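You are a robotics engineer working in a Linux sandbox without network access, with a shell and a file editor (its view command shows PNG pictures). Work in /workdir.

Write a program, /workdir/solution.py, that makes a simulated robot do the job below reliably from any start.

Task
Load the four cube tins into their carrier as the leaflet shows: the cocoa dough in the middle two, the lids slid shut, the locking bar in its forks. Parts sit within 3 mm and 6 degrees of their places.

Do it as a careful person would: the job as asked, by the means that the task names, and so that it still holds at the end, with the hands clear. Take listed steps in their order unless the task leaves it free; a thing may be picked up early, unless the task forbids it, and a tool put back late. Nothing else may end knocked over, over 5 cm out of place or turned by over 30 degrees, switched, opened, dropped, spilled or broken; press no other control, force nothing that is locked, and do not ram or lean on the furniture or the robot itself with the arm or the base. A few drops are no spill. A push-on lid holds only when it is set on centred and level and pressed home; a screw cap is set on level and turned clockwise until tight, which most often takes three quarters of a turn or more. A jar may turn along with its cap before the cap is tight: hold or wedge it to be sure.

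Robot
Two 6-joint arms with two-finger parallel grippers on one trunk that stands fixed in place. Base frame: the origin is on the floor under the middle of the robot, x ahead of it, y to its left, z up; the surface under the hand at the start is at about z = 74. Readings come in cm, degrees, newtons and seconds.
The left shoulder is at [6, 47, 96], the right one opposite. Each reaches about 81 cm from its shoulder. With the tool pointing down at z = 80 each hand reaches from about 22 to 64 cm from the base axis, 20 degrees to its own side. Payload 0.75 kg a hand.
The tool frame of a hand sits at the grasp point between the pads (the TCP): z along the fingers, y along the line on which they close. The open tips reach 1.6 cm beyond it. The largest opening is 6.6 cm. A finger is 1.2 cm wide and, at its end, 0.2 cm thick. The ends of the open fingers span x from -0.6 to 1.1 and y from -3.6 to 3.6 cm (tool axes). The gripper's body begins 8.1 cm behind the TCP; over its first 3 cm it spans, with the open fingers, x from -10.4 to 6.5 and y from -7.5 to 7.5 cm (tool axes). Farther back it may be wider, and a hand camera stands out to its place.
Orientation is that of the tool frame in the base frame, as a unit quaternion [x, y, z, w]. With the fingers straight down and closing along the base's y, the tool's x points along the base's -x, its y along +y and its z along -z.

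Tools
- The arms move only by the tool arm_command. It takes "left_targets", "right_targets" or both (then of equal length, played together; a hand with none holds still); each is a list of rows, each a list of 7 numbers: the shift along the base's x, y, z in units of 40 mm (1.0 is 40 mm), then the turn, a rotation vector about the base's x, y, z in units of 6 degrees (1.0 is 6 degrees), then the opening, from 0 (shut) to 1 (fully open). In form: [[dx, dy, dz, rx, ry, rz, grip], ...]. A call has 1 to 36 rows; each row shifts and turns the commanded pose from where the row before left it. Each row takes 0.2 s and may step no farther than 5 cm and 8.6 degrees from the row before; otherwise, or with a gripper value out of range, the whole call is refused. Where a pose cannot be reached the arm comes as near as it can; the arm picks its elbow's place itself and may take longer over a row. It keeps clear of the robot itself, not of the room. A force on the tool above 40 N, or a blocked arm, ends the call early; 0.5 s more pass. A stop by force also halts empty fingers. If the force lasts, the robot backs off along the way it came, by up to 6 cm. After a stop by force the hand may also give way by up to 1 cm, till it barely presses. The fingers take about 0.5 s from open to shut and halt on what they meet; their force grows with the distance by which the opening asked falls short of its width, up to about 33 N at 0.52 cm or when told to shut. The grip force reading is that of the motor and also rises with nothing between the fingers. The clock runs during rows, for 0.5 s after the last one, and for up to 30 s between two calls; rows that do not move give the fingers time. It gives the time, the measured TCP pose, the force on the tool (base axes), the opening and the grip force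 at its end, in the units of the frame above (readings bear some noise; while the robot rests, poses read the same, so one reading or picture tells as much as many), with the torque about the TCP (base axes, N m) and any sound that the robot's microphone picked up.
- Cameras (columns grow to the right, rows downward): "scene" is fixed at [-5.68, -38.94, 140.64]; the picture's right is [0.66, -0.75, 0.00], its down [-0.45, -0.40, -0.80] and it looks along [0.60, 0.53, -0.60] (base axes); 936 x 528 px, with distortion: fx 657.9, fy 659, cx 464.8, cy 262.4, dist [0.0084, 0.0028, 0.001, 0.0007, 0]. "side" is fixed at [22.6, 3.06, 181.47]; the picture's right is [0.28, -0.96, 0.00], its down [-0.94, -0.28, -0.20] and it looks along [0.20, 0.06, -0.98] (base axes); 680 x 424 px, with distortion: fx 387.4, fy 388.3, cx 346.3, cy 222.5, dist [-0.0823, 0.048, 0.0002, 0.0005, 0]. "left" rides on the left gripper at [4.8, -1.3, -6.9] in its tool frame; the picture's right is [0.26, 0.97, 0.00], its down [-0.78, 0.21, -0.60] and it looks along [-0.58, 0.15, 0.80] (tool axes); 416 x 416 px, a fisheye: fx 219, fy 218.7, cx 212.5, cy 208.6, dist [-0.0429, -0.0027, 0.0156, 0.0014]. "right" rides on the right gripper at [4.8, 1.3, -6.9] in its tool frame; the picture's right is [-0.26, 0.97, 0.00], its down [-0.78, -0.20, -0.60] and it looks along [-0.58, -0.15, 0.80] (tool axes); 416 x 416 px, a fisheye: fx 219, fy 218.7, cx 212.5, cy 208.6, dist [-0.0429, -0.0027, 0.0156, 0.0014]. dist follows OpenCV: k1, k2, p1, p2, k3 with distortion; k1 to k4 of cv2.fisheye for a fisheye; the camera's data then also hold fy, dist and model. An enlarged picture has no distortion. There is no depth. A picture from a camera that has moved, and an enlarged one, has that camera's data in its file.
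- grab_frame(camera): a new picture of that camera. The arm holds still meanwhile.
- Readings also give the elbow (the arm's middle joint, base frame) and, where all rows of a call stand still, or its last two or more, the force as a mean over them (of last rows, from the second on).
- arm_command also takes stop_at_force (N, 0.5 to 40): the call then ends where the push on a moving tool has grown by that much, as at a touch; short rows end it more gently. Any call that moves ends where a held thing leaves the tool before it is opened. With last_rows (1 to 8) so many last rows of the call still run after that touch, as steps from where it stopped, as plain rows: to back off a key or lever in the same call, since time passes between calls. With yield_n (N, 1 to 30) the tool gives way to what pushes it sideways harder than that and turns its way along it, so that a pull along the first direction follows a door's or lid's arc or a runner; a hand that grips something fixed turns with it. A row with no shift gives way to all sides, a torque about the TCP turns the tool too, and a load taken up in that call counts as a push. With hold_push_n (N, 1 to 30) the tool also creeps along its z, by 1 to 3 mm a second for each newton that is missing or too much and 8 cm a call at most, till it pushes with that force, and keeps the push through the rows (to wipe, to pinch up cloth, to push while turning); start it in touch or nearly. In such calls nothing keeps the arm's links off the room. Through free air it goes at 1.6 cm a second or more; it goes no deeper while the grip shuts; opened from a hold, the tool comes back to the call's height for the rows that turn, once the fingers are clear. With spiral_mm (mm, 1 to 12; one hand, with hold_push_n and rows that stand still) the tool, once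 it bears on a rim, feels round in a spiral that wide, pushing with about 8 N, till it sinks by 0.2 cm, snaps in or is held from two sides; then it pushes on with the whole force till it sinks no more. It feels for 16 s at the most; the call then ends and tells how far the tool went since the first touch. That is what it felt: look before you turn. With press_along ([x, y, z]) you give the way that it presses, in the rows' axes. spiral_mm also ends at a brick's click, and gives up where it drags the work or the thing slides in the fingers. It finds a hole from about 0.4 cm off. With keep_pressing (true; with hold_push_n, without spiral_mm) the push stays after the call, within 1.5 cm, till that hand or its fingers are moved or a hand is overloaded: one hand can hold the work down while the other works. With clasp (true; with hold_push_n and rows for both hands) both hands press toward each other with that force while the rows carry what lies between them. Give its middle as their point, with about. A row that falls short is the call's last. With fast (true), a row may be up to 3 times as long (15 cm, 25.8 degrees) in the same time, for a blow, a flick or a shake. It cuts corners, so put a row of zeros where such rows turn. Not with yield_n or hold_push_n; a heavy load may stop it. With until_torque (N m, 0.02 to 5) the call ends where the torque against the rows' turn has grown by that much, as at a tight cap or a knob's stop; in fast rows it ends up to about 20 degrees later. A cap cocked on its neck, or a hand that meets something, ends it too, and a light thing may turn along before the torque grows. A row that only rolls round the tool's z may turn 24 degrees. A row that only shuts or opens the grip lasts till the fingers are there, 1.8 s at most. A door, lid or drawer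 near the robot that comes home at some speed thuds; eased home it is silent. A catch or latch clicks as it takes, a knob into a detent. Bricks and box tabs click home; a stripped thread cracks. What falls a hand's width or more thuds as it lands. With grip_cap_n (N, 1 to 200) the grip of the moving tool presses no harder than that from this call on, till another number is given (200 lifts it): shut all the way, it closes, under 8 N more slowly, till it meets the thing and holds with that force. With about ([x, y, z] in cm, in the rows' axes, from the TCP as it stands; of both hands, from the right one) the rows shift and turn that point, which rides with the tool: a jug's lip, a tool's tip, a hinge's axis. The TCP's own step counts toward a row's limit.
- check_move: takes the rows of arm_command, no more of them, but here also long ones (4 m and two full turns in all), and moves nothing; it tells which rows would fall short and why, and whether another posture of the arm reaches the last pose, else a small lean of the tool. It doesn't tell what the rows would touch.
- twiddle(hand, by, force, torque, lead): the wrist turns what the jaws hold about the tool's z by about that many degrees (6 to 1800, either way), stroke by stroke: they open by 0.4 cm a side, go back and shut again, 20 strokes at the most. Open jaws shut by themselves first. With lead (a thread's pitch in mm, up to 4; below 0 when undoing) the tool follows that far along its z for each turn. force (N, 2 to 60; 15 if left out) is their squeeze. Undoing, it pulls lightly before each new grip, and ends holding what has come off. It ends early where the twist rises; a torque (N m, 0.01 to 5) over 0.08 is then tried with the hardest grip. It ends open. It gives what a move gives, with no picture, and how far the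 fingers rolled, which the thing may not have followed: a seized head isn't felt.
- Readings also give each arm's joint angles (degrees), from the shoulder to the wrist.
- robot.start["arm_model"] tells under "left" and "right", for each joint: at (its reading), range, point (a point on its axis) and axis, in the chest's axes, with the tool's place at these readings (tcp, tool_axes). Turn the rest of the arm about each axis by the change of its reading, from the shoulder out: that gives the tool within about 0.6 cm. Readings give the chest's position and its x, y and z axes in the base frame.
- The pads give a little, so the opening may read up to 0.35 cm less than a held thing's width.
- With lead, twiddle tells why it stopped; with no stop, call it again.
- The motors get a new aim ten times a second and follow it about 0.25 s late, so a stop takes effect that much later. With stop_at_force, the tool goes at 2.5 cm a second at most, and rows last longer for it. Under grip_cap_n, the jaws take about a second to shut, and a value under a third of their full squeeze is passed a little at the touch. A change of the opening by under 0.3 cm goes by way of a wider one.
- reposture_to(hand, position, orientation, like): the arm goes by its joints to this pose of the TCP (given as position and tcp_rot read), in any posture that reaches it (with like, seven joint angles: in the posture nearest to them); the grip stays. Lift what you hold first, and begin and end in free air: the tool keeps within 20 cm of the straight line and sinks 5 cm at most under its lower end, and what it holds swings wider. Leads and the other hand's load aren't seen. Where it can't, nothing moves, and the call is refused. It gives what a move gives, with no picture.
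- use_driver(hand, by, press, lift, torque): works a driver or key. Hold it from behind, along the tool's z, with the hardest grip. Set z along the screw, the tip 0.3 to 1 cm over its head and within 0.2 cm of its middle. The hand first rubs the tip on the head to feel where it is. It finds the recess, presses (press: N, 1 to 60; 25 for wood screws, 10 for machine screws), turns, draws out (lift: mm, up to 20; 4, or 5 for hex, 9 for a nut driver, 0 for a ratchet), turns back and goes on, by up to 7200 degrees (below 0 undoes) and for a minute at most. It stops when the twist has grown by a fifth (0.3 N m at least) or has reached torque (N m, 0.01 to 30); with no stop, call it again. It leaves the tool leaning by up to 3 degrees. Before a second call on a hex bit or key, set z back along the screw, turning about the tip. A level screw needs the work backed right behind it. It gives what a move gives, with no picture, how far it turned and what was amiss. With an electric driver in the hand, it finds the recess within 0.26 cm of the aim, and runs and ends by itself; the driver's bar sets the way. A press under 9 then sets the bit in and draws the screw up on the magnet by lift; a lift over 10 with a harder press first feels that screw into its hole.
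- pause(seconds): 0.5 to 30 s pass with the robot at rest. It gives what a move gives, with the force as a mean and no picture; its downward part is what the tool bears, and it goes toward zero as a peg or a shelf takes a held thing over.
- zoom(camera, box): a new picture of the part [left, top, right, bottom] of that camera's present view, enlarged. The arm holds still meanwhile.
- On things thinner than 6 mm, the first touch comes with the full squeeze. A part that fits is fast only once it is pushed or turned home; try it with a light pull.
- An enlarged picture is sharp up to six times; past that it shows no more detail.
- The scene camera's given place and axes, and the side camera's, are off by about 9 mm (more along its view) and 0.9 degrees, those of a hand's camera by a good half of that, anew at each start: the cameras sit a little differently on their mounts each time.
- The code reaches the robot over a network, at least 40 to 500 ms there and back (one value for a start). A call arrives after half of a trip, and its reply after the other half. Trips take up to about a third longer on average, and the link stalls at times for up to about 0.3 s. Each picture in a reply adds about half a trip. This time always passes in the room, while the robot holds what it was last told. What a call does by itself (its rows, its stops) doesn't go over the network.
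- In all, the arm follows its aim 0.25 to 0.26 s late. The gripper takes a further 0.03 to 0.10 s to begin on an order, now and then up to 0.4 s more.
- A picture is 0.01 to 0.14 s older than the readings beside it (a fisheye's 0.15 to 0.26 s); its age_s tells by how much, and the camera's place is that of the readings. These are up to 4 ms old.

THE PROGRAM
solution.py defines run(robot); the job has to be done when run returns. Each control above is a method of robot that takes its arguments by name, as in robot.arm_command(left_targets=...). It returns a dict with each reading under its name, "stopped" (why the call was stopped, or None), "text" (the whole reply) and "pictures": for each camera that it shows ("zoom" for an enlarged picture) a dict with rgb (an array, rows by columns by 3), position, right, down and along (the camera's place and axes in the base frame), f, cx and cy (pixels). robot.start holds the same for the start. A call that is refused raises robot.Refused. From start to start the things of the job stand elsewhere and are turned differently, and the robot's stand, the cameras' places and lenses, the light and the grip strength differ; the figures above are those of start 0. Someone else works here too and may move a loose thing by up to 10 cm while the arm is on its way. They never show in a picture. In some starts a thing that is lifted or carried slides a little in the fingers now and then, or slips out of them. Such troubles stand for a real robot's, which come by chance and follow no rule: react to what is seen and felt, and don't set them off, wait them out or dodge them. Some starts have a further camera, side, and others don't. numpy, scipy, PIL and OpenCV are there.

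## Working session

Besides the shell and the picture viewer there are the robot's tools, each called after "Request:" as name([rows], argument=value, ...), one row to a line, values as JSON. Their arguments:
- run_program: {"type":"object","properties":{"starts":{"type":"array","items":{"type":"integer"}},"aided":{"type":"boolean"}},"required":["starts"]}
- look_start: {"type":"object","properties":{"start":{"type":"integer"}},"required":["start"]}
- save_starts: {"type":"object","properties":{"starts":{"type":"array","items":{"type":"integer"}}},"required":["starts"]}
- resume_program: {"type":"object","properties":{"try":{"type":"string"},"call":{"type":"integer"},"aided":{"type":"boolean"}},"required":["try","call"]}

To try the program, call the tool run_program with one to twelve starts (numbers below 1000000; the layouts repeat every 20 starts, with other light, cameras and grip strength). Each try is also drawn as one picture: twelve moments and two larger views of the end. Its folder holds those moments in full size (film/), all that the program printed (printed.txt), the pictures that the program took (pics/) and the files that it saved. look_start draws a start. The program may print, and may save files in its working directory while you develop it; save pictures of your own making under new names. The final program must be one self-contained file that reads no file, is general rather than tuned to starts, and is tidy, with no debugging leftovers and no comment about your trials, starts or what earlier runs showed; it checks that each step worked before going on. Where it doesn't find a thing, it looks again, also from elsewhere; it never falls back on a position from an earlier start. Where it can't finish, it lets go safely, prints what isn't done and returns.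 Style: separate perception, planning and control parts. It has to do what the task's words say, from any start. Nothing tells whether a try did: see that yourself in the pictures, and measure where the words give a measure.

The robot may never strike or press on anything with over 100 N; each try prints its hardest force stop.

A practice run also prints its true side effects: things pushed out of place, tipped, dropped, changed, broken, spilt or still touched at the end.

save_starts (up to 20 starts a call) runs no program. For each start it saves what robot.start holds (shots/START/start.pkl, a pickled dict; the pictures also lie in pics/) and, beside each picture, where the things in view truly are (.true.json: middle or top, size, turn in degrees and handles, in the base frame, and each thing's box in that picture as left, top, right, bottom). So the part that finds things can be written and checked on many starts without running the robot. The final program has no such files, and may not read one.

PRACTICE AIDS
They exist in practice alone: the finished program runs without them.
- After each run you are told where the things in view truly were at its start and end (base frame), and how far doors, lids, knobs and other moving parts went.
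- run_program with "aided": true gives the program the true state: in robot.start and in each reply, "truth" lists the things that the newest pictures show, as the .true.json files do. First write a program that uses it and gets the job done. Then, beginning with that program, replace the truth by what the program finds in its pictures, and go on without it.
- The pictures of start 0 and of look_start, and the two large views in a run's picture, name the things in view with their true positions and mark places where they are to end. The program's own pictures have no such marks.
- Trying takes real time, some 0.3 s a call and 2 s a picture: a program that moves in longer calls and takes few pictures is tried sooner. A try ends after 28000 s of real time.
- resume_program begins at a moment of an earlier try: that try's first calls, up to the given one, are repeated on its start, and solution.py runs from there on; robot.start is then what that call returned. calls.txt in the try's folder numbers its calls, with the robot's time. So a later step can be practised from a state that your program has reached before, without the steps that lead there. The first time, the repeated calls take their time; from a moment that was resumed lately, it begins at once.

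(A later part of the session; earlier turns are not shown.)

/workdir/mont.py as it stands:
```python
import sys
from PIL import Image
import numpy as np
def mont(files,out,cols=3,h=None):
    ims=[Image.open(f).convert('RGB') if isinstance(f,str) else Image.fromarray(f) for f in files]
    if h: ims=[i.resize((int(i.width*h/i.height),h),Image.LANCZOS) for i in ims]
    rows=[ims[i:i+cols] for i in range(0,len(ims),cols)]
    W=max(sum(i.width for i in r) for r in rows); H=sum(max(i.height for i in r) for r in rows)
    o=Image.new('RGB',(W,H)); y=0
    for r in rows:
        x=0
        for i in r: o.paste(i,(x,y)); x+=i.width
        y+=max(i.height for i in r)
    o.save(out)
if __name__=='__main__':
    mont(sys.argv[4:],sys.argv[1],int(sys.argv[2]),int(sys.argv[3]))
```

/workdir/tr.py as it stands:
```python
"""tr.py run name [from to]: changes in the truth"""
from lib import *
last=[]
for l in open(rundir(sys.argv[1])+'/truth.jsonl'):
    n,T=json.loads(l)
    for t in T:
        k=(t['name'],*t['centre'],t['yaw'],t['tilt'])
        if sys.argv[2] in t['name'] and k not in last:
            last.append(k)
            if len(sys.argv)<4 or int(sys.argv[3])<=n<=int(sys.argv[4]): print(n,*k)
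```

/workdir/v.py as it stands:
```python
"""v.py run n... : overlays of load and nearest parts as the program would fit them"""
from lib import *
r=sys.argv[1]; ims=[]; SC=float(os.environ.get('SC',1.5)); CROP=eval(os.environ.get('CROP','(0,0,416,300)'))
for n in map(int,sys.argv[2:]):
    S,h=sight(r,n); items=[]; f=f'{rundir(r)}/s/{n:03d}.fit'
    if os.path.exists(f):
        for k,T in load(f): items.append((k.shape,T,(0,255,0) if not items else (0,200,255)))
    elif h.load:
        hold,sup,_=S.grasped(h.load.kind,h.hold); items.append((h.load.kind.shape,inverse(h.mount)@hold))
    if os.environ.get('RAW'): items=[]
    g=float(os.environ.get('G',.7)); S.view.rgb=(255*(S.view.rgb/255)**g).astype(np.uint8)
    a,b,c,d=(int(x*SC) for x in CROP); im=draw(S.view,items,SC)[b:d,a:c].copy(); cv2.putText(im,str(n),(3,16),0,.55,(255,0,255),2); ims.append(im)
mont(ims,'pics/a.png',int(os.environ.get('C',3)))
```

```bash
cd /workdir; for r in 019 020; do ./lg $r | grep -v 'tip \[.*\]$\|grip'; done
```

```text
019_start1
[16] survey missing []
[16] == fetch_bar t 27.2 real 41
[16] BAR 25 28 [54.00 44.00] -10.0
[26] SETBACK the fingers did not close on the bar
[48] survey missing []
[48] == fetch_bar t 105.9 real 105
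[48] BAR 20 38 [51.00 22.00] -5.0
[60] SETBACK the fingers did not close on the bar
[83] survey missing ['bar']
[83] EXC [('g', 1508), ('next_step', 1423)] AttributeError("'NoneType' object has no attribute 'frame'")Traceback (most recent call last):
  File "/workdir/./lg", line 4, in <module>
    a=sys.argv[1:]; d=sorted(glob.glob(f'/workdir/runs/{a[0] if a else ""}*'))[-1]
                      ~~~~~~~~~~~~~~~~~~~~~~~~~~~~~~~~~~~~~~~~~~~~~~~~~~~~~~~~^^^^
IndexError: list index out of range
```

```bash
cd /workdir && ./lg 019_start0 | grep -v 'tip \[.*\]$\|grip'; ./lg 019_start1 17 28 1|cut -c1-130; python3 tr.py 019_start1 bar; python3 tr.py 019_start0 'cube tin' 120 220
```

```text
019_start0
[16] survey missing []
[16] == fetch_bar t 27.2 real 40
[16] BAR 30 20 [40.00 23.00] 10.0
[36] == load_tin 0 t 79.0 real 74
[54] l carrier x4 .65 load [.51 -11.33 1.39 -.28 -.25 .43] .69 true [.51 -11.35 1.40] 1
[58] CONFIRM tin [.12 .07 .00 .13 -.00 -.46] .69
[58] == load_tin 1 t 112.8 real 105
[76] l carrier x4 .66 load [.50 -3.73 .65 -.06 -.46 -.08] .73 true [.57 -3.74 .70] 0
[80] CONFIRM tin [.03 .18 -.02 .85 -.17 .22] .69
[80] == load_tin 2 t 142.7 real 131
[98] l carrier x4 .69 load [.54 3.93 .51 -.05 -.29 .22] .71 true [.55 3.87 .60] 0
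[102] CONFIRM tin [.01 .01 -.02 -.73 .27 -.37] .77
[102] == load_tin 3 t 175.2 real 161
[122] l carrier x4 .71 load [.57 11.38 .39 .42 .08 .02] .67 true [.53 11.39 .50] 1
[126] CONFIRM tin [.03 -.05 -.08 -.99 .64 .45] .71
[126] == load_roll 0 t 208.2 real 197
[152] l tin x6 .61 load [-.08 -.02 1.85 .34 .24 .15] .69 true [.19 -.21 1.80] 0
[156] CONFIRM plain roll [.05 -.04 .01 .01 .00 .00] .77 true [.09 -.11 -.40] 0
[156] == load_roll 1 t 254.9 real 240
[188] l tin x7 .59 load [-2.35 .74 2.60 .22 1.50 .11] .64 true [.58 -.33 2.60] 1
[191] SETBACK the left hand did not get where it was sent
[221] EXC [('_sv', 1542), ('survey', 1333), ('anchor', 803), ('spot_carrier', 784), ('assembly', 766), ('__init__', 548), ('_amax', 43)] ValueError('zero-size array to reduction operation maximum whic
019_start1
[17] l grip 1.76 -> 1.79
[19] l bar {69.0 14.8 4.8 sh .25 de [.11 -.04 .03] } .75 tip [-.05 .29 3.96]
[21] l bar {69.0 14.8 4.6 sh .27 de [.02 -.06 -.00] } .67 tip [.05 -.20 3.32]
[23] l bar {69.0 14.8 4.9 sh .26 de [.04 .02 .00] } .63 tip [.29 -.11 3.05]
[25] l bar {69.5 14.9 5.0 sh .27 de [-.02 -.10 -.01] } .70 tip [.32 -.38 2.59]
[26] l grip .0 -> .0
[26] SETBACK the fingers did not close on the bar
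2 locking bar 69.1 15.2 74.8 -85.0 0
25 locking bar 69.6 14.9 74.8 -85.0 1
34 locking bar 70.7 15.2 74.3 -87.0 90
59 locking bar 71.1 15.0 74.3 -87.0 90
69 locking bar 70.6 15.1 74.3 -87.0 90
120 cube tin 60.3 28.9 79.2 -86.0 1
122 cube tin 60.4 28.9 77.2 -86.0 1
124 cube tin 60.4 28.9 77.1 -86.0 0
196 cube tin 60.9 21.3 77.1 -86.0 0
196 cube tin 55.7 11.8 77.6 -83.0 26
```

```bash
cd /workdir && ./lg 019_start0 140 190 1 | grep load | cut -c1-150;  SC=1.5 C=5 CROP="(90,20,350,260)" python3 v.py 019_start0 146 152 156 172 174 176 180 184 188; cp pics/a.png pics/b.png;  SC=1 C=5 CROP="(0,0,416,330)" python3 v.py 019_start1 19 21 23 25; python3 -c "
from mont import mont; mont(['pics/b.png','pics/a.png'],'pics/a.png',1)"
```

```text
[140] l tin {62.0 6.2 3.4 sh .71 de [-.05 -.54 -.28] } .77 load [-.07 .32 7.06 .67 .38 -.07] .71 true [.01 .20 7.00] 1
[142] l tin {62.0 6.2 3.2 sh .71 de [-.02 -.47 -.24] } .76 load [-.03 .01 6.72 -.24 -.03 .05] .65 true [-.01 -.10 6.70] 0
[144] l tin {62.0 6.3 3.2 sh .58 de [-.09 -.15 .04] } .68 load [-.19 .18 2.32 .28 .10 .18] .62 true [.00 .00 2.30] 1
[148] l tin {62.0 6.2 3.2 sh .60 de [-.01 -.30 -.41] } .68 load [.12 -.02 2.18 -.34 -.55 .23] .62 true [.29 -.12 2.10] 1
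[152] l tin {62.0 6.2 3.2 sh .68 de [-.03 -.31 -.26] } .61 load [-.08 -.02 1.85 .34 .24 .15] .69 true [.19 -.21 1.80] 0
[156] == load_roll 1 t 254.9 real 240
[170] l tin {61.4 13.9 3.6 sh .71 de [-.12 -.65 -.28] } .84 load [.30 -.10 8.67 -1.53 -.08 .12] .61 true [.29 -.12 8.70] 1
[172] l tin {61.4 14.0 3.5 sh .68 de [-.13 .19 -.11] } .76 load [-.36 -.18 6.70 .98 .70 -.07] .59 true [-.31 -.18 6.70] 1
[174] l tin {61.5 14.0 3.3 sh .74 de [-.12 .68 -.07] } .75 load [-.03 .14 6.17 1.01 -.29 -.09] .61 true [.01 .10 6.20] 0
[176] l tin {61.5 13.9 2.7 sh .74 de [-.14 -.35 -.36] } .62 load [-.08 .14 1.88 -1.08 .18 .75] .57 true [.10 -.00 1.90] 1
[180] l tin {61.6 13.9 2.8 sh .71 de [-.09 -.05 -.46] } .63 load [-.14 .17 1.96 -.04 -.13 .34] .52 true [.10 -.00 2.00] 0
[184] l tin {62.0 13.8 3.0 sh .63 de [.18 -.10 -1.12] } .66 load [-.67 .24 2.29 .38 -.23 -.17] .53 true [.10 -.01 2.20] 1
[188] l tin {62.8 13.2 3.1 sh .67 de [.49 -.20 .03] } .59 load [-2.35 .74 2.60 .22 1.50 .11] .64 true [.58 -.33 2.60] 1Traceback (most recent call last):
  File "/workdir/v.py", line 5, in <module>
    S,h=sight(r,n); items=[]; f=f'{rundir(r)}/s/{n:03d}.fit'
        ~~~~~^^^^^
  File "/workdir/lib.py", line 16, in sight
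    d=load(f'{rundir(r)}/s/{n:03d}.pkl'); d['pic']['rgb']=np.array(Image.open(f'{rundir(r)}/s/{n:03d}.png'))
  File "/workdir/lib.py", line 13, in load
    return U(open(f,'rb')).load()
             ~~~~^^^^^^^^
FileNotFoundError: [Errno 2] No such file or directory: '/workdir/runs/019_start0/s/146.pkl'
```

View /workdir/pics/a.png

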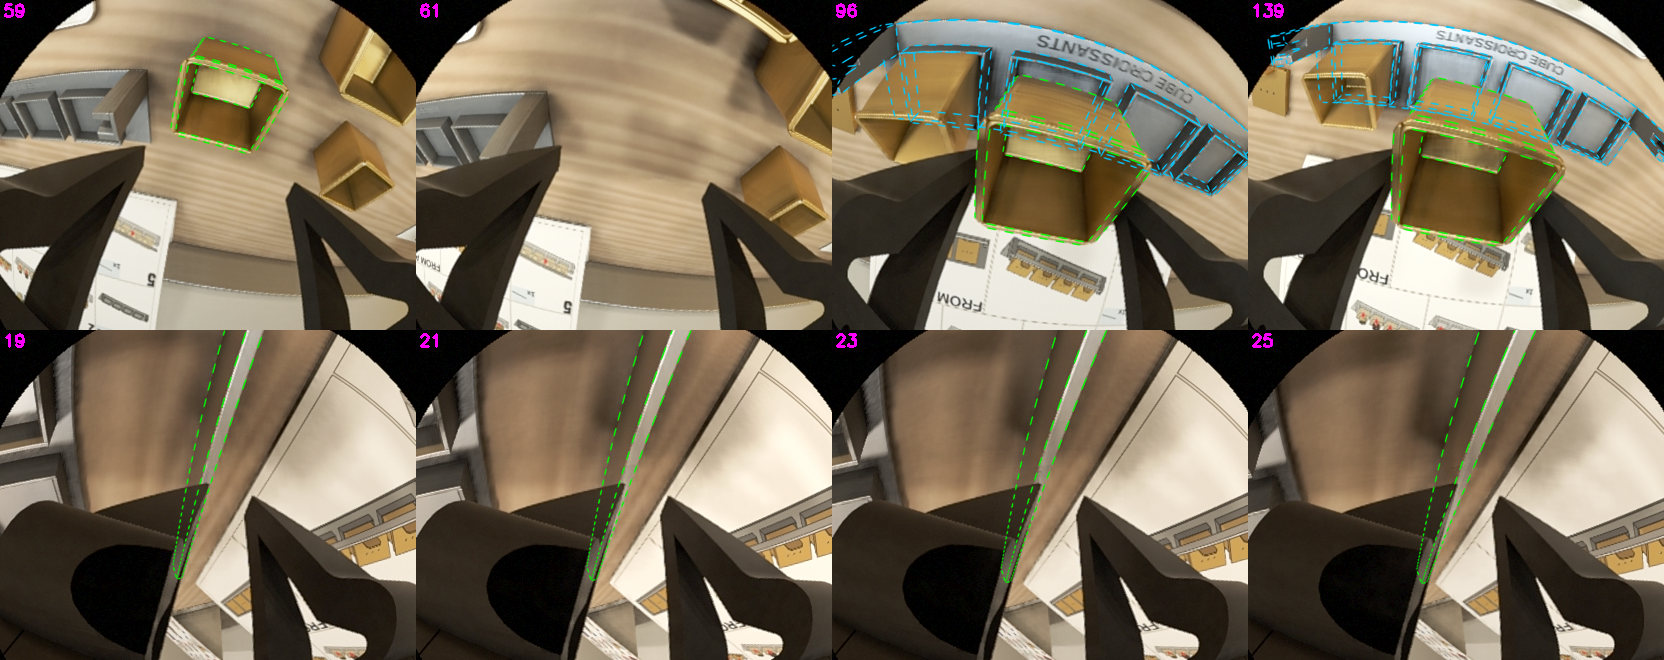

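```bash
cd /workdir && sed -i "s|^    S,h=sight(r,n); items|    if not os.path.exists(f'{rundir(r)}/s/{n:03d}.pkl'): continue\n    S,h=sight(r,n); items|" v.py;  SC=1.5 C=5 CROP="(70,0,350,260)" python3 v.py 019_start0 142 144 152 154 156 174 176 180 184 188
```

```text
(no output)
```

View /workdir/pics/a.png

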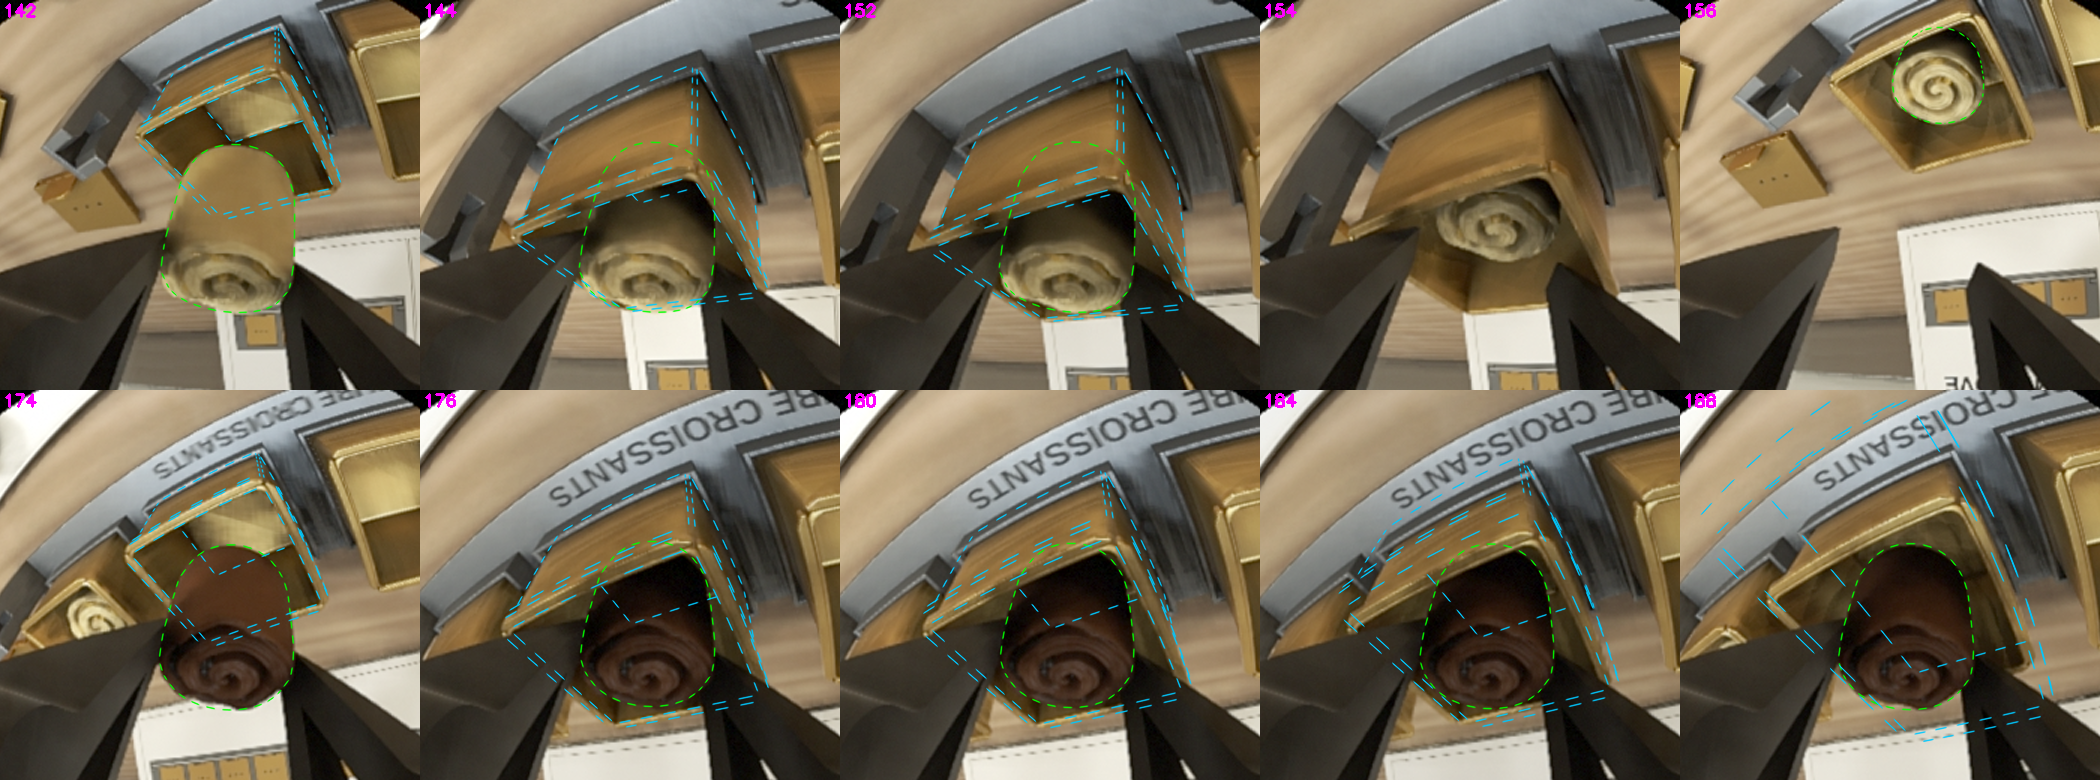

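```bash
cd /workdir && ls && wc -l src/* && cat build.sh lg hook.py
```

```text
__pycache__
build.sh
dev.py
ed.py
exp7.py
hook.py
lg
lib.py
mont.py
old
pics
runs
shapefit.py
shots
solution.py
src
start0
survey.pkl
t10.py
t11.py
t12.py
t13.py
t14.py
t15.py
t16.py
t17.py
t18.py
t20.py
t21.py
t22.py
t23.py
t24.py
t25.py
t26.py
t27.py
tr.py
v.py
  218 src/a_geom.py
  232 src/b1_shape.py
  126 src/b2_parts.py
  159 src/b3_sight.py
  135 src/b4_survey.py
  173 src/c_plan.py
  111 src/d1_arm.py
  150 src/d2_hand.py
  151 src/e_job.py
 1455 total
#!/bin/bash
# build.sh LAST RESUME FIRST
cd /workdir; cat src/*.py > solution.py
if [ "$1" != final ]; then printf "\nLAST=${1:-99}\nRESUME='/workdir/runs/$2'\nFIRST=${3:-0}\n" >> solution.py; cat hook.py >> solution.py; fi
python3 -c "exec(open('solution.py').read())"
#!/usr/bin/env python3
"""lg [run] [from to] : brief log, or full for a range of calls"""
import sys,glob,re
a=sys.argv[1:]; d=sorted(glob.glob(f'/workdir/runs/{a[0] if a else ""}*'))[-1]
L=[re.sub(r' +',' ',l.rstrip()).replace('[ ','[').replace(' track','') for l in open(d+'/log.txt')]
L=[re.sub(r'(?<![\d])0\.','.',l) for l in L]
print(d[14:])
if len(a)>1:
    n=0
    for l in L:
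        m=re.match(r'\[(\d+)\]',l); n=int(m[1]) if m else n
        if int(a[1])<=n<=int(a[2]): print(l if len(a)>3 else re.sub(r'\{.*\} ','',l))
else:
    k=0; key=lambda l:(l.split('] ',1)[-1].split('{')[0],'load' in l) if '{' in l else None
    for l,m in zip(L,L[1:]+['']):
        k+=1
        if key(l) and key(l)==key(m): continue
        if not re.search(r'grip [1-9]|\^\^|^ File|^ r=f|^ step\(',l): print(re.sub(r'\{.*\}',f'x{k}',l)[:200])
        k=0


# ---- development harness ----
import pickle, time, traceback, json, os, sys
sys.path.insert(0,'/workdir')
import dev as _dev
from PIL import Image as _Image
np.set_printoptions(precision=2,suppress=True,linewidth=220,floatmode='fixed')
_K={k.name:k for k in (CARRIER,TIN,LID,PLAIN,COCOA,BAR)}
_OBJ={**{n:k for n,k in _K.items()},**{n+'.shape':k.shape for n,k in _K.items()},'F1':FINGERS[1],'F-1':FINGERS[-1]}
class _P(pickle.Pickler):
    def persistent_id(s,o):
        if isinstance(o,_Robot): return 'robot'
        if isinstance(o,type) and globals().get(o.__name__) is o and o is not Rotation: return 'class:'+o.__name__
        if isinstance(o,(Kind,Shape)): return next((n for n,k in _OBJ.items() if k is o),None)
def _load(f,robot=None):
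    class U(pickle.Unpickler):
        def persistent_load(s,i): return robot if i=='robot' else globals()[i[6:]] if i.startswith('class:') else _OBJ[i]
    return U(open(f,'rb')).load()
_S=dict(n=0,t=0,truth=None,t0=time.time())
def log(*a):
    a+=_S.pop('extra',())
    with open('log.txt','a') as f: print(f"[{_S['n']:3d}]",*[round(x,2) if isinstance(x,float) else x for x in a],file=f)
def _true(part,frame=None):
    frame=part.frame if frame is None else frame; key={'plain roll':'plain','cocoa roll':'cocoa','tin':'cube tin'}.get(part.kind.name,part.kind.name)
    c=[t for t in _S['truth'] or [] if key in t['name']]
    return min(c,key=lambda t:np.hypot(*(t['centre'][:2]-frame[:2,3]))) if c else None
def _rel(h,part):
    a,b=_true(part),_true(h.load,h.tool@h.hold)
    if not(a and b): return ()
    return 'true',apply(inverse(pose([*a['centre'][:2],a['foot_top_z'][0]],rot_z(yaw_of(part.frame)))),np.array(b['centre'])-[0,0,b['size'][2]/2]),b['tilt']
class _Robot:
    def __init__(s,r): s.r=r; s.start=r.start
    def __getattr__(s,name):
        def call(**k):
            r=getattr(s.r,name)(**k); _S['n']+=1; _S['t']=r.get('time_s',_S['t']); _S['last']=r
            if r.get('pictures'):
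                _S['pic']=list(r['pictures'].values())[0]
                if r.get('truth'):
                    _S['truth']=r['truth']; open('truth.jsonl','a').write(json.dumps([_S['n'],r['truth']])+'\n')
            if r.get('stopped'): log('STOPPED',r['stopped'])
            for key in r:
                if 'sound' in key or 'heard' in key: log('SOUND',r[key])
            return r
        return call
def _wrap(cls,name,after):
    f=getattr(cls,name)
    def g(self,*a,**k):
        r=f(self,*a,**k); after(self,r,*a,**k); return r
    setattr(cls,name,g)
def _looked(h,s,*a,**k):
    s.n=_S['n']; s.fixes=[]
    os.makedirs('s',exist_ok=True)
    _P(open(f's/{s.n:03d}.pkl','wb')).dump(dict(pic={k:v for k,v in _S['pic'].items() if k!='rgb'},hand={k:v for k,v in h.__dict__.items() if k not in('kinematics','world')},parts=(h.world.carrier,h.world.loaded,h.world.loose),truth=_S['truth']))
    _Image.fromarray(s.view.rgb).save(f's/{s.n:03d}.png')
def _tracked(h,s,part,*a,**k):
    f=max(s.fixes,key=lambda f:f.support)
    _P(open(f's/{s.n:03d}.fit','wb')).dump(([(h.load.kind,inverse(h.mount)@h.hold)] if h.load else [])+[(part.kind,inverse(h.tool@h.mount)@part.frame)])
    log(h.side[0],'track',part.kind.name,'{%.1f %.1f %.1f'%(*part.frame[:2,3],yaw_of(part.frame)),'sh %.2f de'%f.shown,(h.error-h.usual_error)[2:5],'} %.2f'%f.support,
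        *(('load',difference(inverse(part.frame)@h.tool@h.hold,np.eye(4)),'%.2f'%getattr(s,'gs',0),*_rel(h,part)) if h.load else ('tip',apply(inverse(part.frame)@h.tool,TIP))))
_wrap(Hand,'look',_looked); _wrap(Hand,'track',_tracked)
_wrap(Sight,'locate',lambda s,r,*a,**k: s.fixes.append(r) if hasattr(s,'fixes') else None)
_gauge=gauge
def gauge(part,spread,sights,others):
    r=_gauge(part,spread,sights,others)
    for s in sights: _P(open(f's/{s.n:03d}.fit','wb')).dump([(part.kind,inverse(s.camera())@r[0])]); s.gs=r[1]
    a=_true(part); b=min((t for t in _S['truth'] or [] if t['name']=='cube tin'),key=lambda t:np.hypot(*(t['centre'][:2]-part.frame[:2,3])),default=None)
    if a and b and part.kind in (LID,PLAIN,COCOA): _S['extra']=('true',rot_z(-yaw_of(part.frame))@(np.array(a['centre'])-b['centre']),a['tilt'])
    return r
def _gr(s,r,kind,hold,*a,**k):
    s.gs=r[1]; d=apply(inverse(r[0]),TIP)-apply(inverse(hold),TIP); t=difference(r[0],hold)[3:]
    if r[2] or r[1]<.45: log('  HOLD',kind.name,'dtip',d,'turn',t,'%.2f'%r[1])
_wrap(Sight,'grasped',_gr)
_wrap(Arm,'grip',lambda h,r,*a,**k: log(h.side[0],'grip',float(a[0]),'->',h.width))
class _Done(Exception): pass
def _next(job,r):
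    _P(open(f'state{_S["n"]}.pkl','wb')).dump((0,job)); log('==',r[0].__name__,r[1] if isinstance(r[1],int) else '','t',_S['t'],'real',round(time.time()-_S['t0']))
    if len(job.world.loaded)>=LAST: raise _Done
_wrap(Job,'next_step',_next)
_survey=Job.survey
def _sv(job):
    if _S.pop('skip',0): return
    _survey(job); log('survey missing',[k.name for k in job.world.missing()])
Job.survey=_sv
def run(robot):
    robot=_Robot(robot)
    if robot.start['time_s']>0: job=_load(RESUME,robot)[1]; _S['skip']=not FIRST; _S['n']=int(RESUME.split('state')[-1][:-4])
    else: job=Job(robot)
    try:
        job.work(); log('== end',_S['t'],round(time.time()-_S['t0']))
    except _Done: pass
    except Exception:
        log('EXC',[(f.name,f.lineno) for f in traceback.extract_tb(sys.exc_info()[2])][2:],repr(sys.exc_info()[1])); print(sys.exc_info()[1])
```

```bash
cd /workdir && cat src/a_geom.py src/b1_shape.py
```

```text
import copy
import itertools
from collections import namedtuple

import cv2
import numpy as np
from scipy import ndimage
from scipy.spatial import ConvexHull
from scipy.spatial.transform import Rotation


# ============================================================================
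# Geometry: rigid poses (4 x 4, cm), cameras, arm kinematics
# ============================================================================

def rotvec(degrees):
    return Rotation.from_rotvec(np.asarray(degrees, float), degrees=True).as_matrix()


def rot_x(angle):
    return rotvec([angle, 0, 0])


def rot_y(angle):
    return rotvec([0, angle, 0])


def rot_z(angle):
    return rotvec([0, 0, angle])


def turn_of(rotation):
    """Rotation vector (degrees) of a rotation or a pose."""
    return Rotation.from_matrix(rotation[:3, :3]).as_rotvec(degrees=True)


def pose(position=(0, 0, 0), rotation=None):
    out = np.eye(4)
    out[:3, 3] = position
    if rotation is not None:
        out[:3, :3] = rotation[:3, :3]
    return out


def inverse(frame):
    return pose(-frame[:3, :3].T @ frame[:3, 3], frame[:3, :3].T)


def apply(frame, points):
    return np.asarray(points, float) @ frame[:3, :3].T + frame[:3, 3]


def shifted(frame, shift):
    return pose(frame[:3, 3] + shift, frame)


def raised(frame, height):
    return shifted(frame, [0, 0, height])


def yaw_of(frame):
    return np.degrees(np.arctan2(frame[1, 0] - frame[0, 1], frame[0, 0] + frame[1, 1]))


def lean_of(frame):
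    return np.degrees(np.arccos(np.clip(frame[2, 2], -1, 1)))


def wrap(angle, period=360.0):
    return (angle + period / 2) % period - period / 2


def apart(a, b):
    """Distance (cm) and angle (degrees) between two poses."""
    return np.linalg.norm(a[:3, 3] - b[:3, 3]), np.linalg.norm(turn_of(a[:3, :3] @ b[:3, :3].T))


def difference(a, b):
    """The shift and the turn about its own origin that take pose b to pose a."""
    return np.r_[a[:3, 3] - b[:3, 3], turn_of(a[:3, :3] @ b[:3, :3].T)]


def offset(frame, change):
    return pose(frame[:3, 3] + change[:3], rotvec(change[3:]) @ frame[:3, :3])


def blend(a, b, share):
    return offset(a, share * difference(b, a))


def unit(vectors):
    vectors = np.asarray(vectors, float)
    return vectors / np.maximum(np.linalg.norm(vectors, axis=-1, keepdims=True), 1e-12)


def tool_rotation(heading, tilt):
    """Fingers leaning by tilt from straight down toward heading, closing on a level line."""
    return rot_z(heading) @ rot_y(-tilt) @ np.diag([-1.0, 1.0, -1.0])


def angle_about(axis, a, b):
    """The turn about the axis that brings vector a nearest to vector b."""
    return np.degrees(np.arctan2(axis @ np.cross(a, b), a @ b - (a @ axis) * (b @ axis)))


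class Kinematics:
    """The six turning joints of one arm, from the robot's own arm model. The last three meet in the wrist."""

    def __init__(self, model, chest):
        self.live = [i for i, axis in enumerate(model["axis"]) if np.linalg.norm(axis) > 0.5]
        self.at = np.array(model["at"], float)[self.live]
        self.limits = np.array(model["range"], float)[self.live]
        self.points = apply(chest, np.array(model["point"], float)[self.live])
        self.axes = unit(np.array(model["axis"], float)[self.live] @ chest[:3, :3].T)
        self.home = chest @ pose(model["tcp"], Rotation.from_matrix(np.array(model["tool_axes"], float).T).as_matrix())
        self.shoulder, elbow, self.wrist = self.points[[1, 2, 4]]
        self.upper_arm, self.forearm = elbow - self.shoulder, self.wrist - elbow
        self.lengths = np.linalg.norm([self.upper_arm, self.forearm], axis=1)
        self.wrist_in_tool = apply(inverse(self.home), self.wrist)

    def forward(self, joints):
        frame = np.eye(4)
        for turn, point in zip(rotvec(self.axes * (joints - self.at)[:, None]), self.points):
            frame = frame @ pose(point - turn @ point, turn)
        return frame @ self.home

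    def solve(self, goal, near=(0,) * 6):
        """The joints for a tool pose; of the wrist's two postures, the one whose roll is nearer to the given one."""
        axes, (upper, lower) = self.axes, self.lengths
        stretch = apply(goal, self.wrist_in_tool) - self.shoulder
        bend = np.degrees(np.arccos(np.clip((stretch @ stretch - upper ** 2 - lower ** 2) / (2 * upper * lower), -1, 1)))
        turns = np.zeros(6)
        turns[0] = angle_about(axes[0], self.wrist - self.shoulder, stretch)
        turns[2] = bend - angle_about(axes[2], self.upper_arm, self.forearm)
        swing, _, elbow = rotvec(axes[:3] * turns[:3, None])
        turns[1] = angle_about(axes[1], self.upper_arm + elbow @ self.forearm, swing.T @ stretch)
        rest = (swing @ rotvec(axes[1] * turns[1]) @ elbow).T @ goal[:3, :3] @ self.home[:3, :3].T
        roll = self.at[3] + angle_about(axes[3], axes[5], rest @ axes[5])
        turns[3] = near[3] + wrap(roll - near[3], 180) - self.at[3]
        for joint, other in ((4, 5), (5, 4)):
            rest = rotvec(axes[joint - 1] * turns[joint - 1]).T @ rest
            turns[joint] = wrap(self.at[joint] + angle_about(axes[joint], axes[other], rest @ axes[other])) - self.at[joint]
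        return self.at + turns

    def spare_reach(self, goal):
        """How much farther (cm) the wrist could get from the shoulder."""
        return self.lengths.sum() - np.linalg.norm(apply(goal, self.wrist_in_tool) - self.shoulder)

    def at_ease(self, joints):
        """Whether the joints are well within their ranges."""
        margins = [5, 2, 5, 40, 5, 12]
        return ((joints > self.limits[:, 0] + margins) & (joints < self.limits[:, 1] - margins)).all()

    def follow(self, frames, joints):
        """The joints all along a chain of tool poses."""
        return np.array(list(itertools.accumulate(frames, lambda near, frame: self.solve(frame, near), initial=joints))[1:])


class View:
    """One picture with its lens; frame is the camera's pose as the robot reports it."""

    def __init__(self, picture):
        self.rgb = np.asarray(picture["rgb"])
        self.height, self.width = self.rgb.shape[:2]
        axes = np.array([picture["right"], picture["down"], picture["along"]], float).T
        self.frame = pose(picture["position"], Rotation.from_matrix(axes).as_matrix())
        self.focal = np.array([picture["f"], picture.get("fy", picture["f"])], float)
        self.centre = np.array([picture["cx"], picture["cy"]], float)
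        self.dist = None if picture.get("dist") is None else np.array(picture["dist"], float)
        self.fisheye = picture.get("model") == "fisheye"
        self.tones = np.log(cv2.GaussianBlur(self.rgb.astype(np.float32), (0, 0), 0.7) + 60)
        yellow = np.log(cv2.GaussianBlur(self.rgb.astype(np.float32), (0, 0), 1.0) + 6) @ np.float32([-1.4, 2.4, -1])
        self.yellow = yellow - np.median(yellow[(self.rgb.max(2) > 60) & (np.abs(yellow) < 0.3)])

    def shows(self, pixels, border=4):
        inside = ((pixels > border) & (pixels < [self.width - border - 1, self.height - border - 1])).all(-1)
        return inside & (np.linalg.norm((pixels - self.centre) / self.focal, axis=-1) < 1.03) if self.fisheye else inside

    @staticmethod
    def sample(image, pixels):
        return cv2.remap(image, pixels.astype(np.float32), None, cv2.INTER_LINEAR, borderMode=cv2.BORDER_REPLICATE)

    def _bend(self, theta):
        return theta * np.polyval(np.r_[self.dist[::-1], 1.0], theta ** 2)

    def _distort(self, xy):
        k1, k2, p1, p2, k3 = self.dist
        x, y = xy[..., 0], xy[..., 1]
        r2 = np.minimum(x * x + y * y, 2.0)
        gain = 1 + r2 * (k1 + r2 * (k2 + r2 * k3))
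        return np.stack([x * gain + 2 * p1 * x * y + p2 * (r2 + 2 * x * x),
                         y * gain + 2 * p2 * x * y + p1 * (r2 + 2 * y * y)], -1)

    def project(self, points):
        """Pixels of points given in the camera's frame."""
        points = np.asarray(points, float)
        if self.fisheye:
            radius = np.maximum(np.hypot(points[..., :1], points[..., 1:2]), 1e-9)
            xy = points[..., :2] / radius * self._bend(np.minimum(np.arctan2(radius, points[..., 2:]), 1.5))
        else:
            xy = points[..., :2] / np.maximum(points[..., 2:], 0.05)
            if self.dist is not None:
                xy = self._distort(xy)
        return xy * self.focal + self.centre

    def rays(self, pixels):
        """Unit rays of pixels, in the camera's frame."""
        seen = (np.asarray(pixels, float) - self.centre) / self.focal
        if self.fisheye:
            bent = np.maximum(np.linalg.norm(seen, axis=-1, keepdims=True), 1e-9)
            grid = np.linspace(0, 1.5, 600)
            theta = np.interp(bent, self._bend(grid), grid)
            return np.concatenate([seen / bent * np.sin(theta), np.cos(theta)], -1)
        xy = seen
        if self.dist is not None:
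            for _ in range(8):
                xy = xy + seen - self._distort(xy)
        return unit(np.concatenate([xy, np.ones_like(xy[..., :1])], -1))


# ============================================================================
# Perception: shapes made of convex solids, and their fit to a picture's edges
# ============================================================================

def box(xs, ys, zs):
    return np.array(list(itertools.product(xs, ys, zs)), float)


def square_ring(profile, centre=(0, 0)):
    """Four mitred walls; profile lists (half width, height) round the wall's section."""
    wall = np.array([[half, side * half, z] for half, z in profile for side in (-1, 1)])
    return [wall @ rot_z(90 * k).T + [*centre, 0] for k in range(4)]


def mirrored(*solids):
    return [np.asarray(solid, float) * [1, side, 1] for solid in solids for side in (1, -1)]


class Shape:
    """A union of convex solids, with its edges cut into short pieces.

    worth weighs the pieces by their places. Of a rounded shape only the outline is looked for.
    """

    def __init__(self, solids, piece=0.8, worth=lambda middles: np.ones(len(middles)), rounded=False):
        hulls = [ConvexHull(solid) for solid in solids]
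        planes = [np.unique(hull.equations.round(6), axis=0) for hull in hulls]
        self.planes = np.vstack(planes)
        self.starts = np.cumsum([0] + [len(p) for p in planes[:-1]])
        self.solids, self.corners = solids, np.vstack(solids)
        self.bounds = np.array([(np.min(solid, 0), np.max(solid, 0)) for solid in solids])
        pieces = [p for hull in hulls for p in self._pieces(hull, piece)]
        middles, halves, faces = (np.array(column) for column in zip(*pieces))
        around = np.radians(np.arange(5, 360, 10))[None, :, None]
        ring = np.cos(around) * faces[:, None, 0] + np.sin(around) * np.cross(unit(halves), faces[:, 0])[:, None]
        buried = (self.distance(middles[:, None] + 0.01 * ring) < 0).mean(1)
        smooth = (faces[:, 0] * faces[:, 1]).sum(1) > 0.93
        real = np.where(smooth, buried < 0.55, (np.abs(buried - 0.5) > 0.05) & (buried < 0.9))
        real &= np.isin(np.arange(len(real)), np.unique(middles.round(2), axis=0, return_index=True)[1])
        real &= worth(middles) > 0
        self.middles, self.halves, self.faces, self.smooth = middles[real], halves[real], faces[real], smooth[real]
        self.worth = worth(self.middles)
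        self.smooth |= rounded

    @staticmethod
    def _pieces(hull, piece):
        for i, neighbours in enumerate(hull.neighbors):
            for k, j in enumerate(neighbours):
                normals = hull.equations[[i, j], :3]
                a, b = hull.points[np.delete(hull.simplices[i], k)]
                length = np.linalg.norm(b - a)
                if j < i or normals[0] @ normals[1] > 0.9999 or length < 0.35:
                    continue
                count = max(1, round(length / piece))
                for share in (np.arange(count) + 0.5) / count:
                    yield a + share * (b - a), (b - a) / count / 2, normals

    def distance(self, points):
        """Rough signed distance of points from the shape."""
        heights = points @ self.planes[:, :3].T + self.planes[:, 3]
        return np.maximum.reduceat(heights, self.starts, axis=-1).min(-1)

    def hides(self, points, eye, margin=-0.004):
        """Which points the shape hides from the eye."""
        near = points @ self.planes[:, :3].T + self.planes[:, 3] - margin
        far = self.planes[:, :3] @ eye + self.planes[:, 3] - margin
        crossing = near / np.where(np.abs(near - far) < 1e-9, 1e-9, near - far)
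        enter = np.where(near > 0, np.where(far > 0, 2.0, crossing), 0.0)
        leave = np.where((near <= 0) & (far > 0), crossing, 1.0)
        return (np.maximum.reduceat(enter, self.starts, axis=1) < np.minimum.reduceat(leave, self.starts, axis=1)).any(1)

    def visible(self, eye):
        """Which edge pieces show from the eye, and which are outlines."""
        facing = np.einsum("nkd,nd->nk", self.faces, eye - self.middles) > 0
        outline = facing[:, 0] != facing[:, 1]
        shown = np.where(self.smooth, outline, facing.any(1))
        shown[shown] = ~self.hides(self.middles[shown], eye)
        return shown, outline

    def joined(self, other, frame):
        """This shape with another one fixed to it."""
        whole, turn = copy.copy(self), frame[:3, :3].T
        added = dict(planes=other.planes @ inverse(frame), starts=other.starts + len(self.planes),
                     middles=apply(frame, other.middles), halves=other.halves @ turn, faces=other.faces @ turn,
                     smooth=other.smooth, worth=other.worth)
        for name, values in added.items():
            setattr(whole, name, np.concatenate([getattr(self, name), values]))
        return whole


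def screened(points, screens):
    """Which points of the camera's frame lie behind any of the posed shapes."""
    hidden = np.zeros(len(points), bool)
    for shape, frame in screens:
        back = inverse(frame)
        hidden |= shape.hides(apply(back, points), back[:3, 3], margin=0.02)
    return hidden


class Edges:
    """The picture's edges near the edge pieces of a shape, as posed in the camera's frame."""

    PEAKS = 6

    def __init__(self, view, shape, in_camera, reach, screens=()):
        self.view = view
        shown, outline = shape.visible(inverse(in_camera)[:3, 3])
        points = apply(in_camera, shape.middles)
        shown[shown] = ~screened(points[shown], screens)
        centres = view.project(points)
        halves = view.project(apply(in_camera, shape.middles + shape.halves)) - centres
        shown &= view.shows(centres) & (points[:, 2] > 1) & (np.linalg.norm(halves, axis=1) > 0.8)
        self.index = np.flatnonzero(shown)
        self.points, self.outline = shape.middles[shown], outline[shown]
        self.centres, halves = centres[shown], halves[shown]
        self.normals = unit(halves[:, ::-1] * [1, -1])
        self.weights = np.minimum(np.linalg.norm(halves, axis=1) / 4, 1) * np.where(self.outline, 1.0, 0.6) * shape.worth[shown]
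        self.offsets = np.zeros((len(self.points), self.PEAKS))
        self.strengths = np.zeros_like(self.offsets)
        if len(self.points):
            self._find_peaks(halves, int(np.ceil(reach)) + 2)

    def _find_peaks(self, halves, reach):
        across = np.arange(-reach, reach + 1.0)
        along = np.linspace(-0.8, 0.8, 7)
        spots = (self.centres[:, None, None] + across[None, :, None, None] * self.normals[:, None, None]
                 + along[None, None, :, None] * halves[:, None, None])
        strips = self.view.sample(self.view.tones, spots.reshape(len(spots), -1, 2)).reshape(*spots.shape[:3], 3)
        slopes = (strips[:, 2:] - strips[:, :-2]) / 2
        response = np.linalg.norm(slopes.mean(2), axis=-1)
        low, middle, high = response[:, :-2], response[:, 1:-1], response[:, 2:]
        peaks = np.where((middle >= low) & (middle > high), middle, 0)
        places = across[2:-2] + np.clip(0.5 * (low - high) / np.minimum(low - 2 * middle + high, -1e-9), -0.5, 0.5)
        nearby = ndimage.maximum_filter1d(middle, 7, axis=1)
        peaks = peaks ** 2 / (peaks ** 2 + EDGE_CONTRAST ** 2) * peaks / (nearby + 1e-9)
        best = np.argsort(-peaks * np.exp(-(places / reach) ** 2), axis=1)[:, :self.PEAKS]
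        self.offsets = np.take_along_axis(places, best, 1)
        self.strengths = np.take_along_axis(peaks, best, 1)

    def slide(self, in_camera, points=None):
        """How far (pixels) each piece has moved across itself at another pose."""
        pixels = self.view.project(apply(in_camera, self.points if points is None else points))
        return ((pixels - self.centres) * self.normals).sum(1)

    def match(self, slide, blur):
        """For each piece: its miss (pixels), the trust in it, and its support."""
        misses = self.offsets - slide[:, None]
        likely = self.strengths * np.exp(-0.5 * (misses / blur) ** 2)
        total = likely.sum(1)
        return (likely * misses).sum(1) / (total + 1e-9), self.weights * total / (total + 0.15), likely.max(1)

    def support(self, in_camera, blur):
        return (self.match(self.slide(in_camera), blur)[2] * self.weights).sum() / (self.weights.sum() + 2)


EDGE_CONTRAST = 0.035


def nudge(values):
    return pose(values[:3], rotvec(values[3:]))


def fit(shape, looks, spread, reach, start=None, finest=1.0):
    """Adjust some values till the shape lies on the edges of one or more pictures.

    Each look is (view, place, screens): place turns the values into the shape's pose in that camera's frame, and
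    screens may hide it. spread is the expected size of each value, reach the first search width (pixels).
    Gives the values and the share of the edges that the pictures bear out.
    """
    spread = np.asarray(spread, float)
    values = np.zeros(len(spread)) if start is None else np.array(start, float)
    steps = 0.01 * np.eye(len(values))
    blur = max(reach / 2, finest)
    while True:
        found = [(Edges(view, shape, place(values), 2.5 * blur, screens), place) for view, place, screens in looks]
        if min(len(edges.points) for edges, _ in found) < 6:
            return values, 0.0
        slopes = [np.stack([edges.slide(place(values + step)) / 0.01 for step in steps], 1) for edges, place in found]
        change = np.zeros(len(values))
        for _ in range(6):
            stiffness, pull = np.diag(2 / spread ** 2), -2 * (values + change) / spread ** 2
            for (edges, _), slope in zip(found, slopes):
                miss, trust, _ = edges.match(slope @ change, blur)
                weighted = slope.T * trust / blur ** 2
                stiffness, pull = stiffness + weighted @ slope, pull + weighted @ miss
            change += np.linalg.solve(stiffness, pull)
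        values = values + change
        if blur <= finest:
            return values, float(np.mean([edges.support(place(values), 1.2 * finest) for edges, place in found]))
        blur = max(blur * 0.6, finest)


def search(shape, looks, spread, draws=1500, rivals=4):
    """Like fit, but from anywhere within the spread: the best of many drawn values are refined."""
    spread = np.asarray(spread, float)
    rest = np.zeros(len(spread))
    found = []
    for view, place, screens in looks:
        edges = Edges(view, shape, place(rest), 3, screens)
        if len(edges.points) < 6:
            return rest, 0.0
        slopes = np.stack([edges.slide(place(step)) / 0.01 for step in 0.01 * np.diag(spread)], 1)
        reach = int(np.clip(2.2 * np.median(np.linalg.norm(slopes, axis=1)), 6, 45))
        found.append((Edges(view, shape, place(rest), reach, screens), slopes, reach))
    chance = np.random.default_rng(0)
    best = rest[None]
    for width in (1.0, 0.4, 0.15):
        drawn = best[np.arange(draws) % len(best)] + width * chance.normal(size=(draws, len(rest)))
        score = -0.004 * (drawn ** 2).sum(1)
        for edges, slopes, reach in found:
            misses = edges.offsets[:, None] - np.arange(-2 * reach, 2 * reach + 1)[None, :, None]
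            table = (edges.strengths[:, None] * np.exp(-0.5 * (misses / max(1.5, width * reach / 8)) ** 2)).max(2)
            slides = np.clip(np.rint(slopes @ drawn.T).astype(int) + 2 * reach, 0, 4 * reach)
            score += edges.weights @ np.take_along_axis(table, slides, 1) / edges.weights.sum() / len(found)
        ranked = drawn[np.argsort(-score)[:300]]
        best = ranked[distinct(ranked @ found[0][1].T, 2.5, 30)]
    starts = [rest, *(best[:rivals] * spread)]
    sharp = max((fit(shape, looks, spread, 5, start) for start in starts),
                key=lambda result: result[1] - 0.003 * ((result[0] / spread) ** 2).sum())
    broad = fit(shape, looks, spread, 7, sharp[0])
    return broad if broad[1] > sharp[1] - 0.03 else sharp


def distinct(rows, gap, most):
    """Indices of the first rows that differ from one another by more than the gap."""
    kept = [0]
    for i, row in enumerate(rows):
        if len(kept) < most and ((rows[kept] - row) ** 2).mean(1).min() > gap ** 2:
            kept.append(i)
    return kept
```

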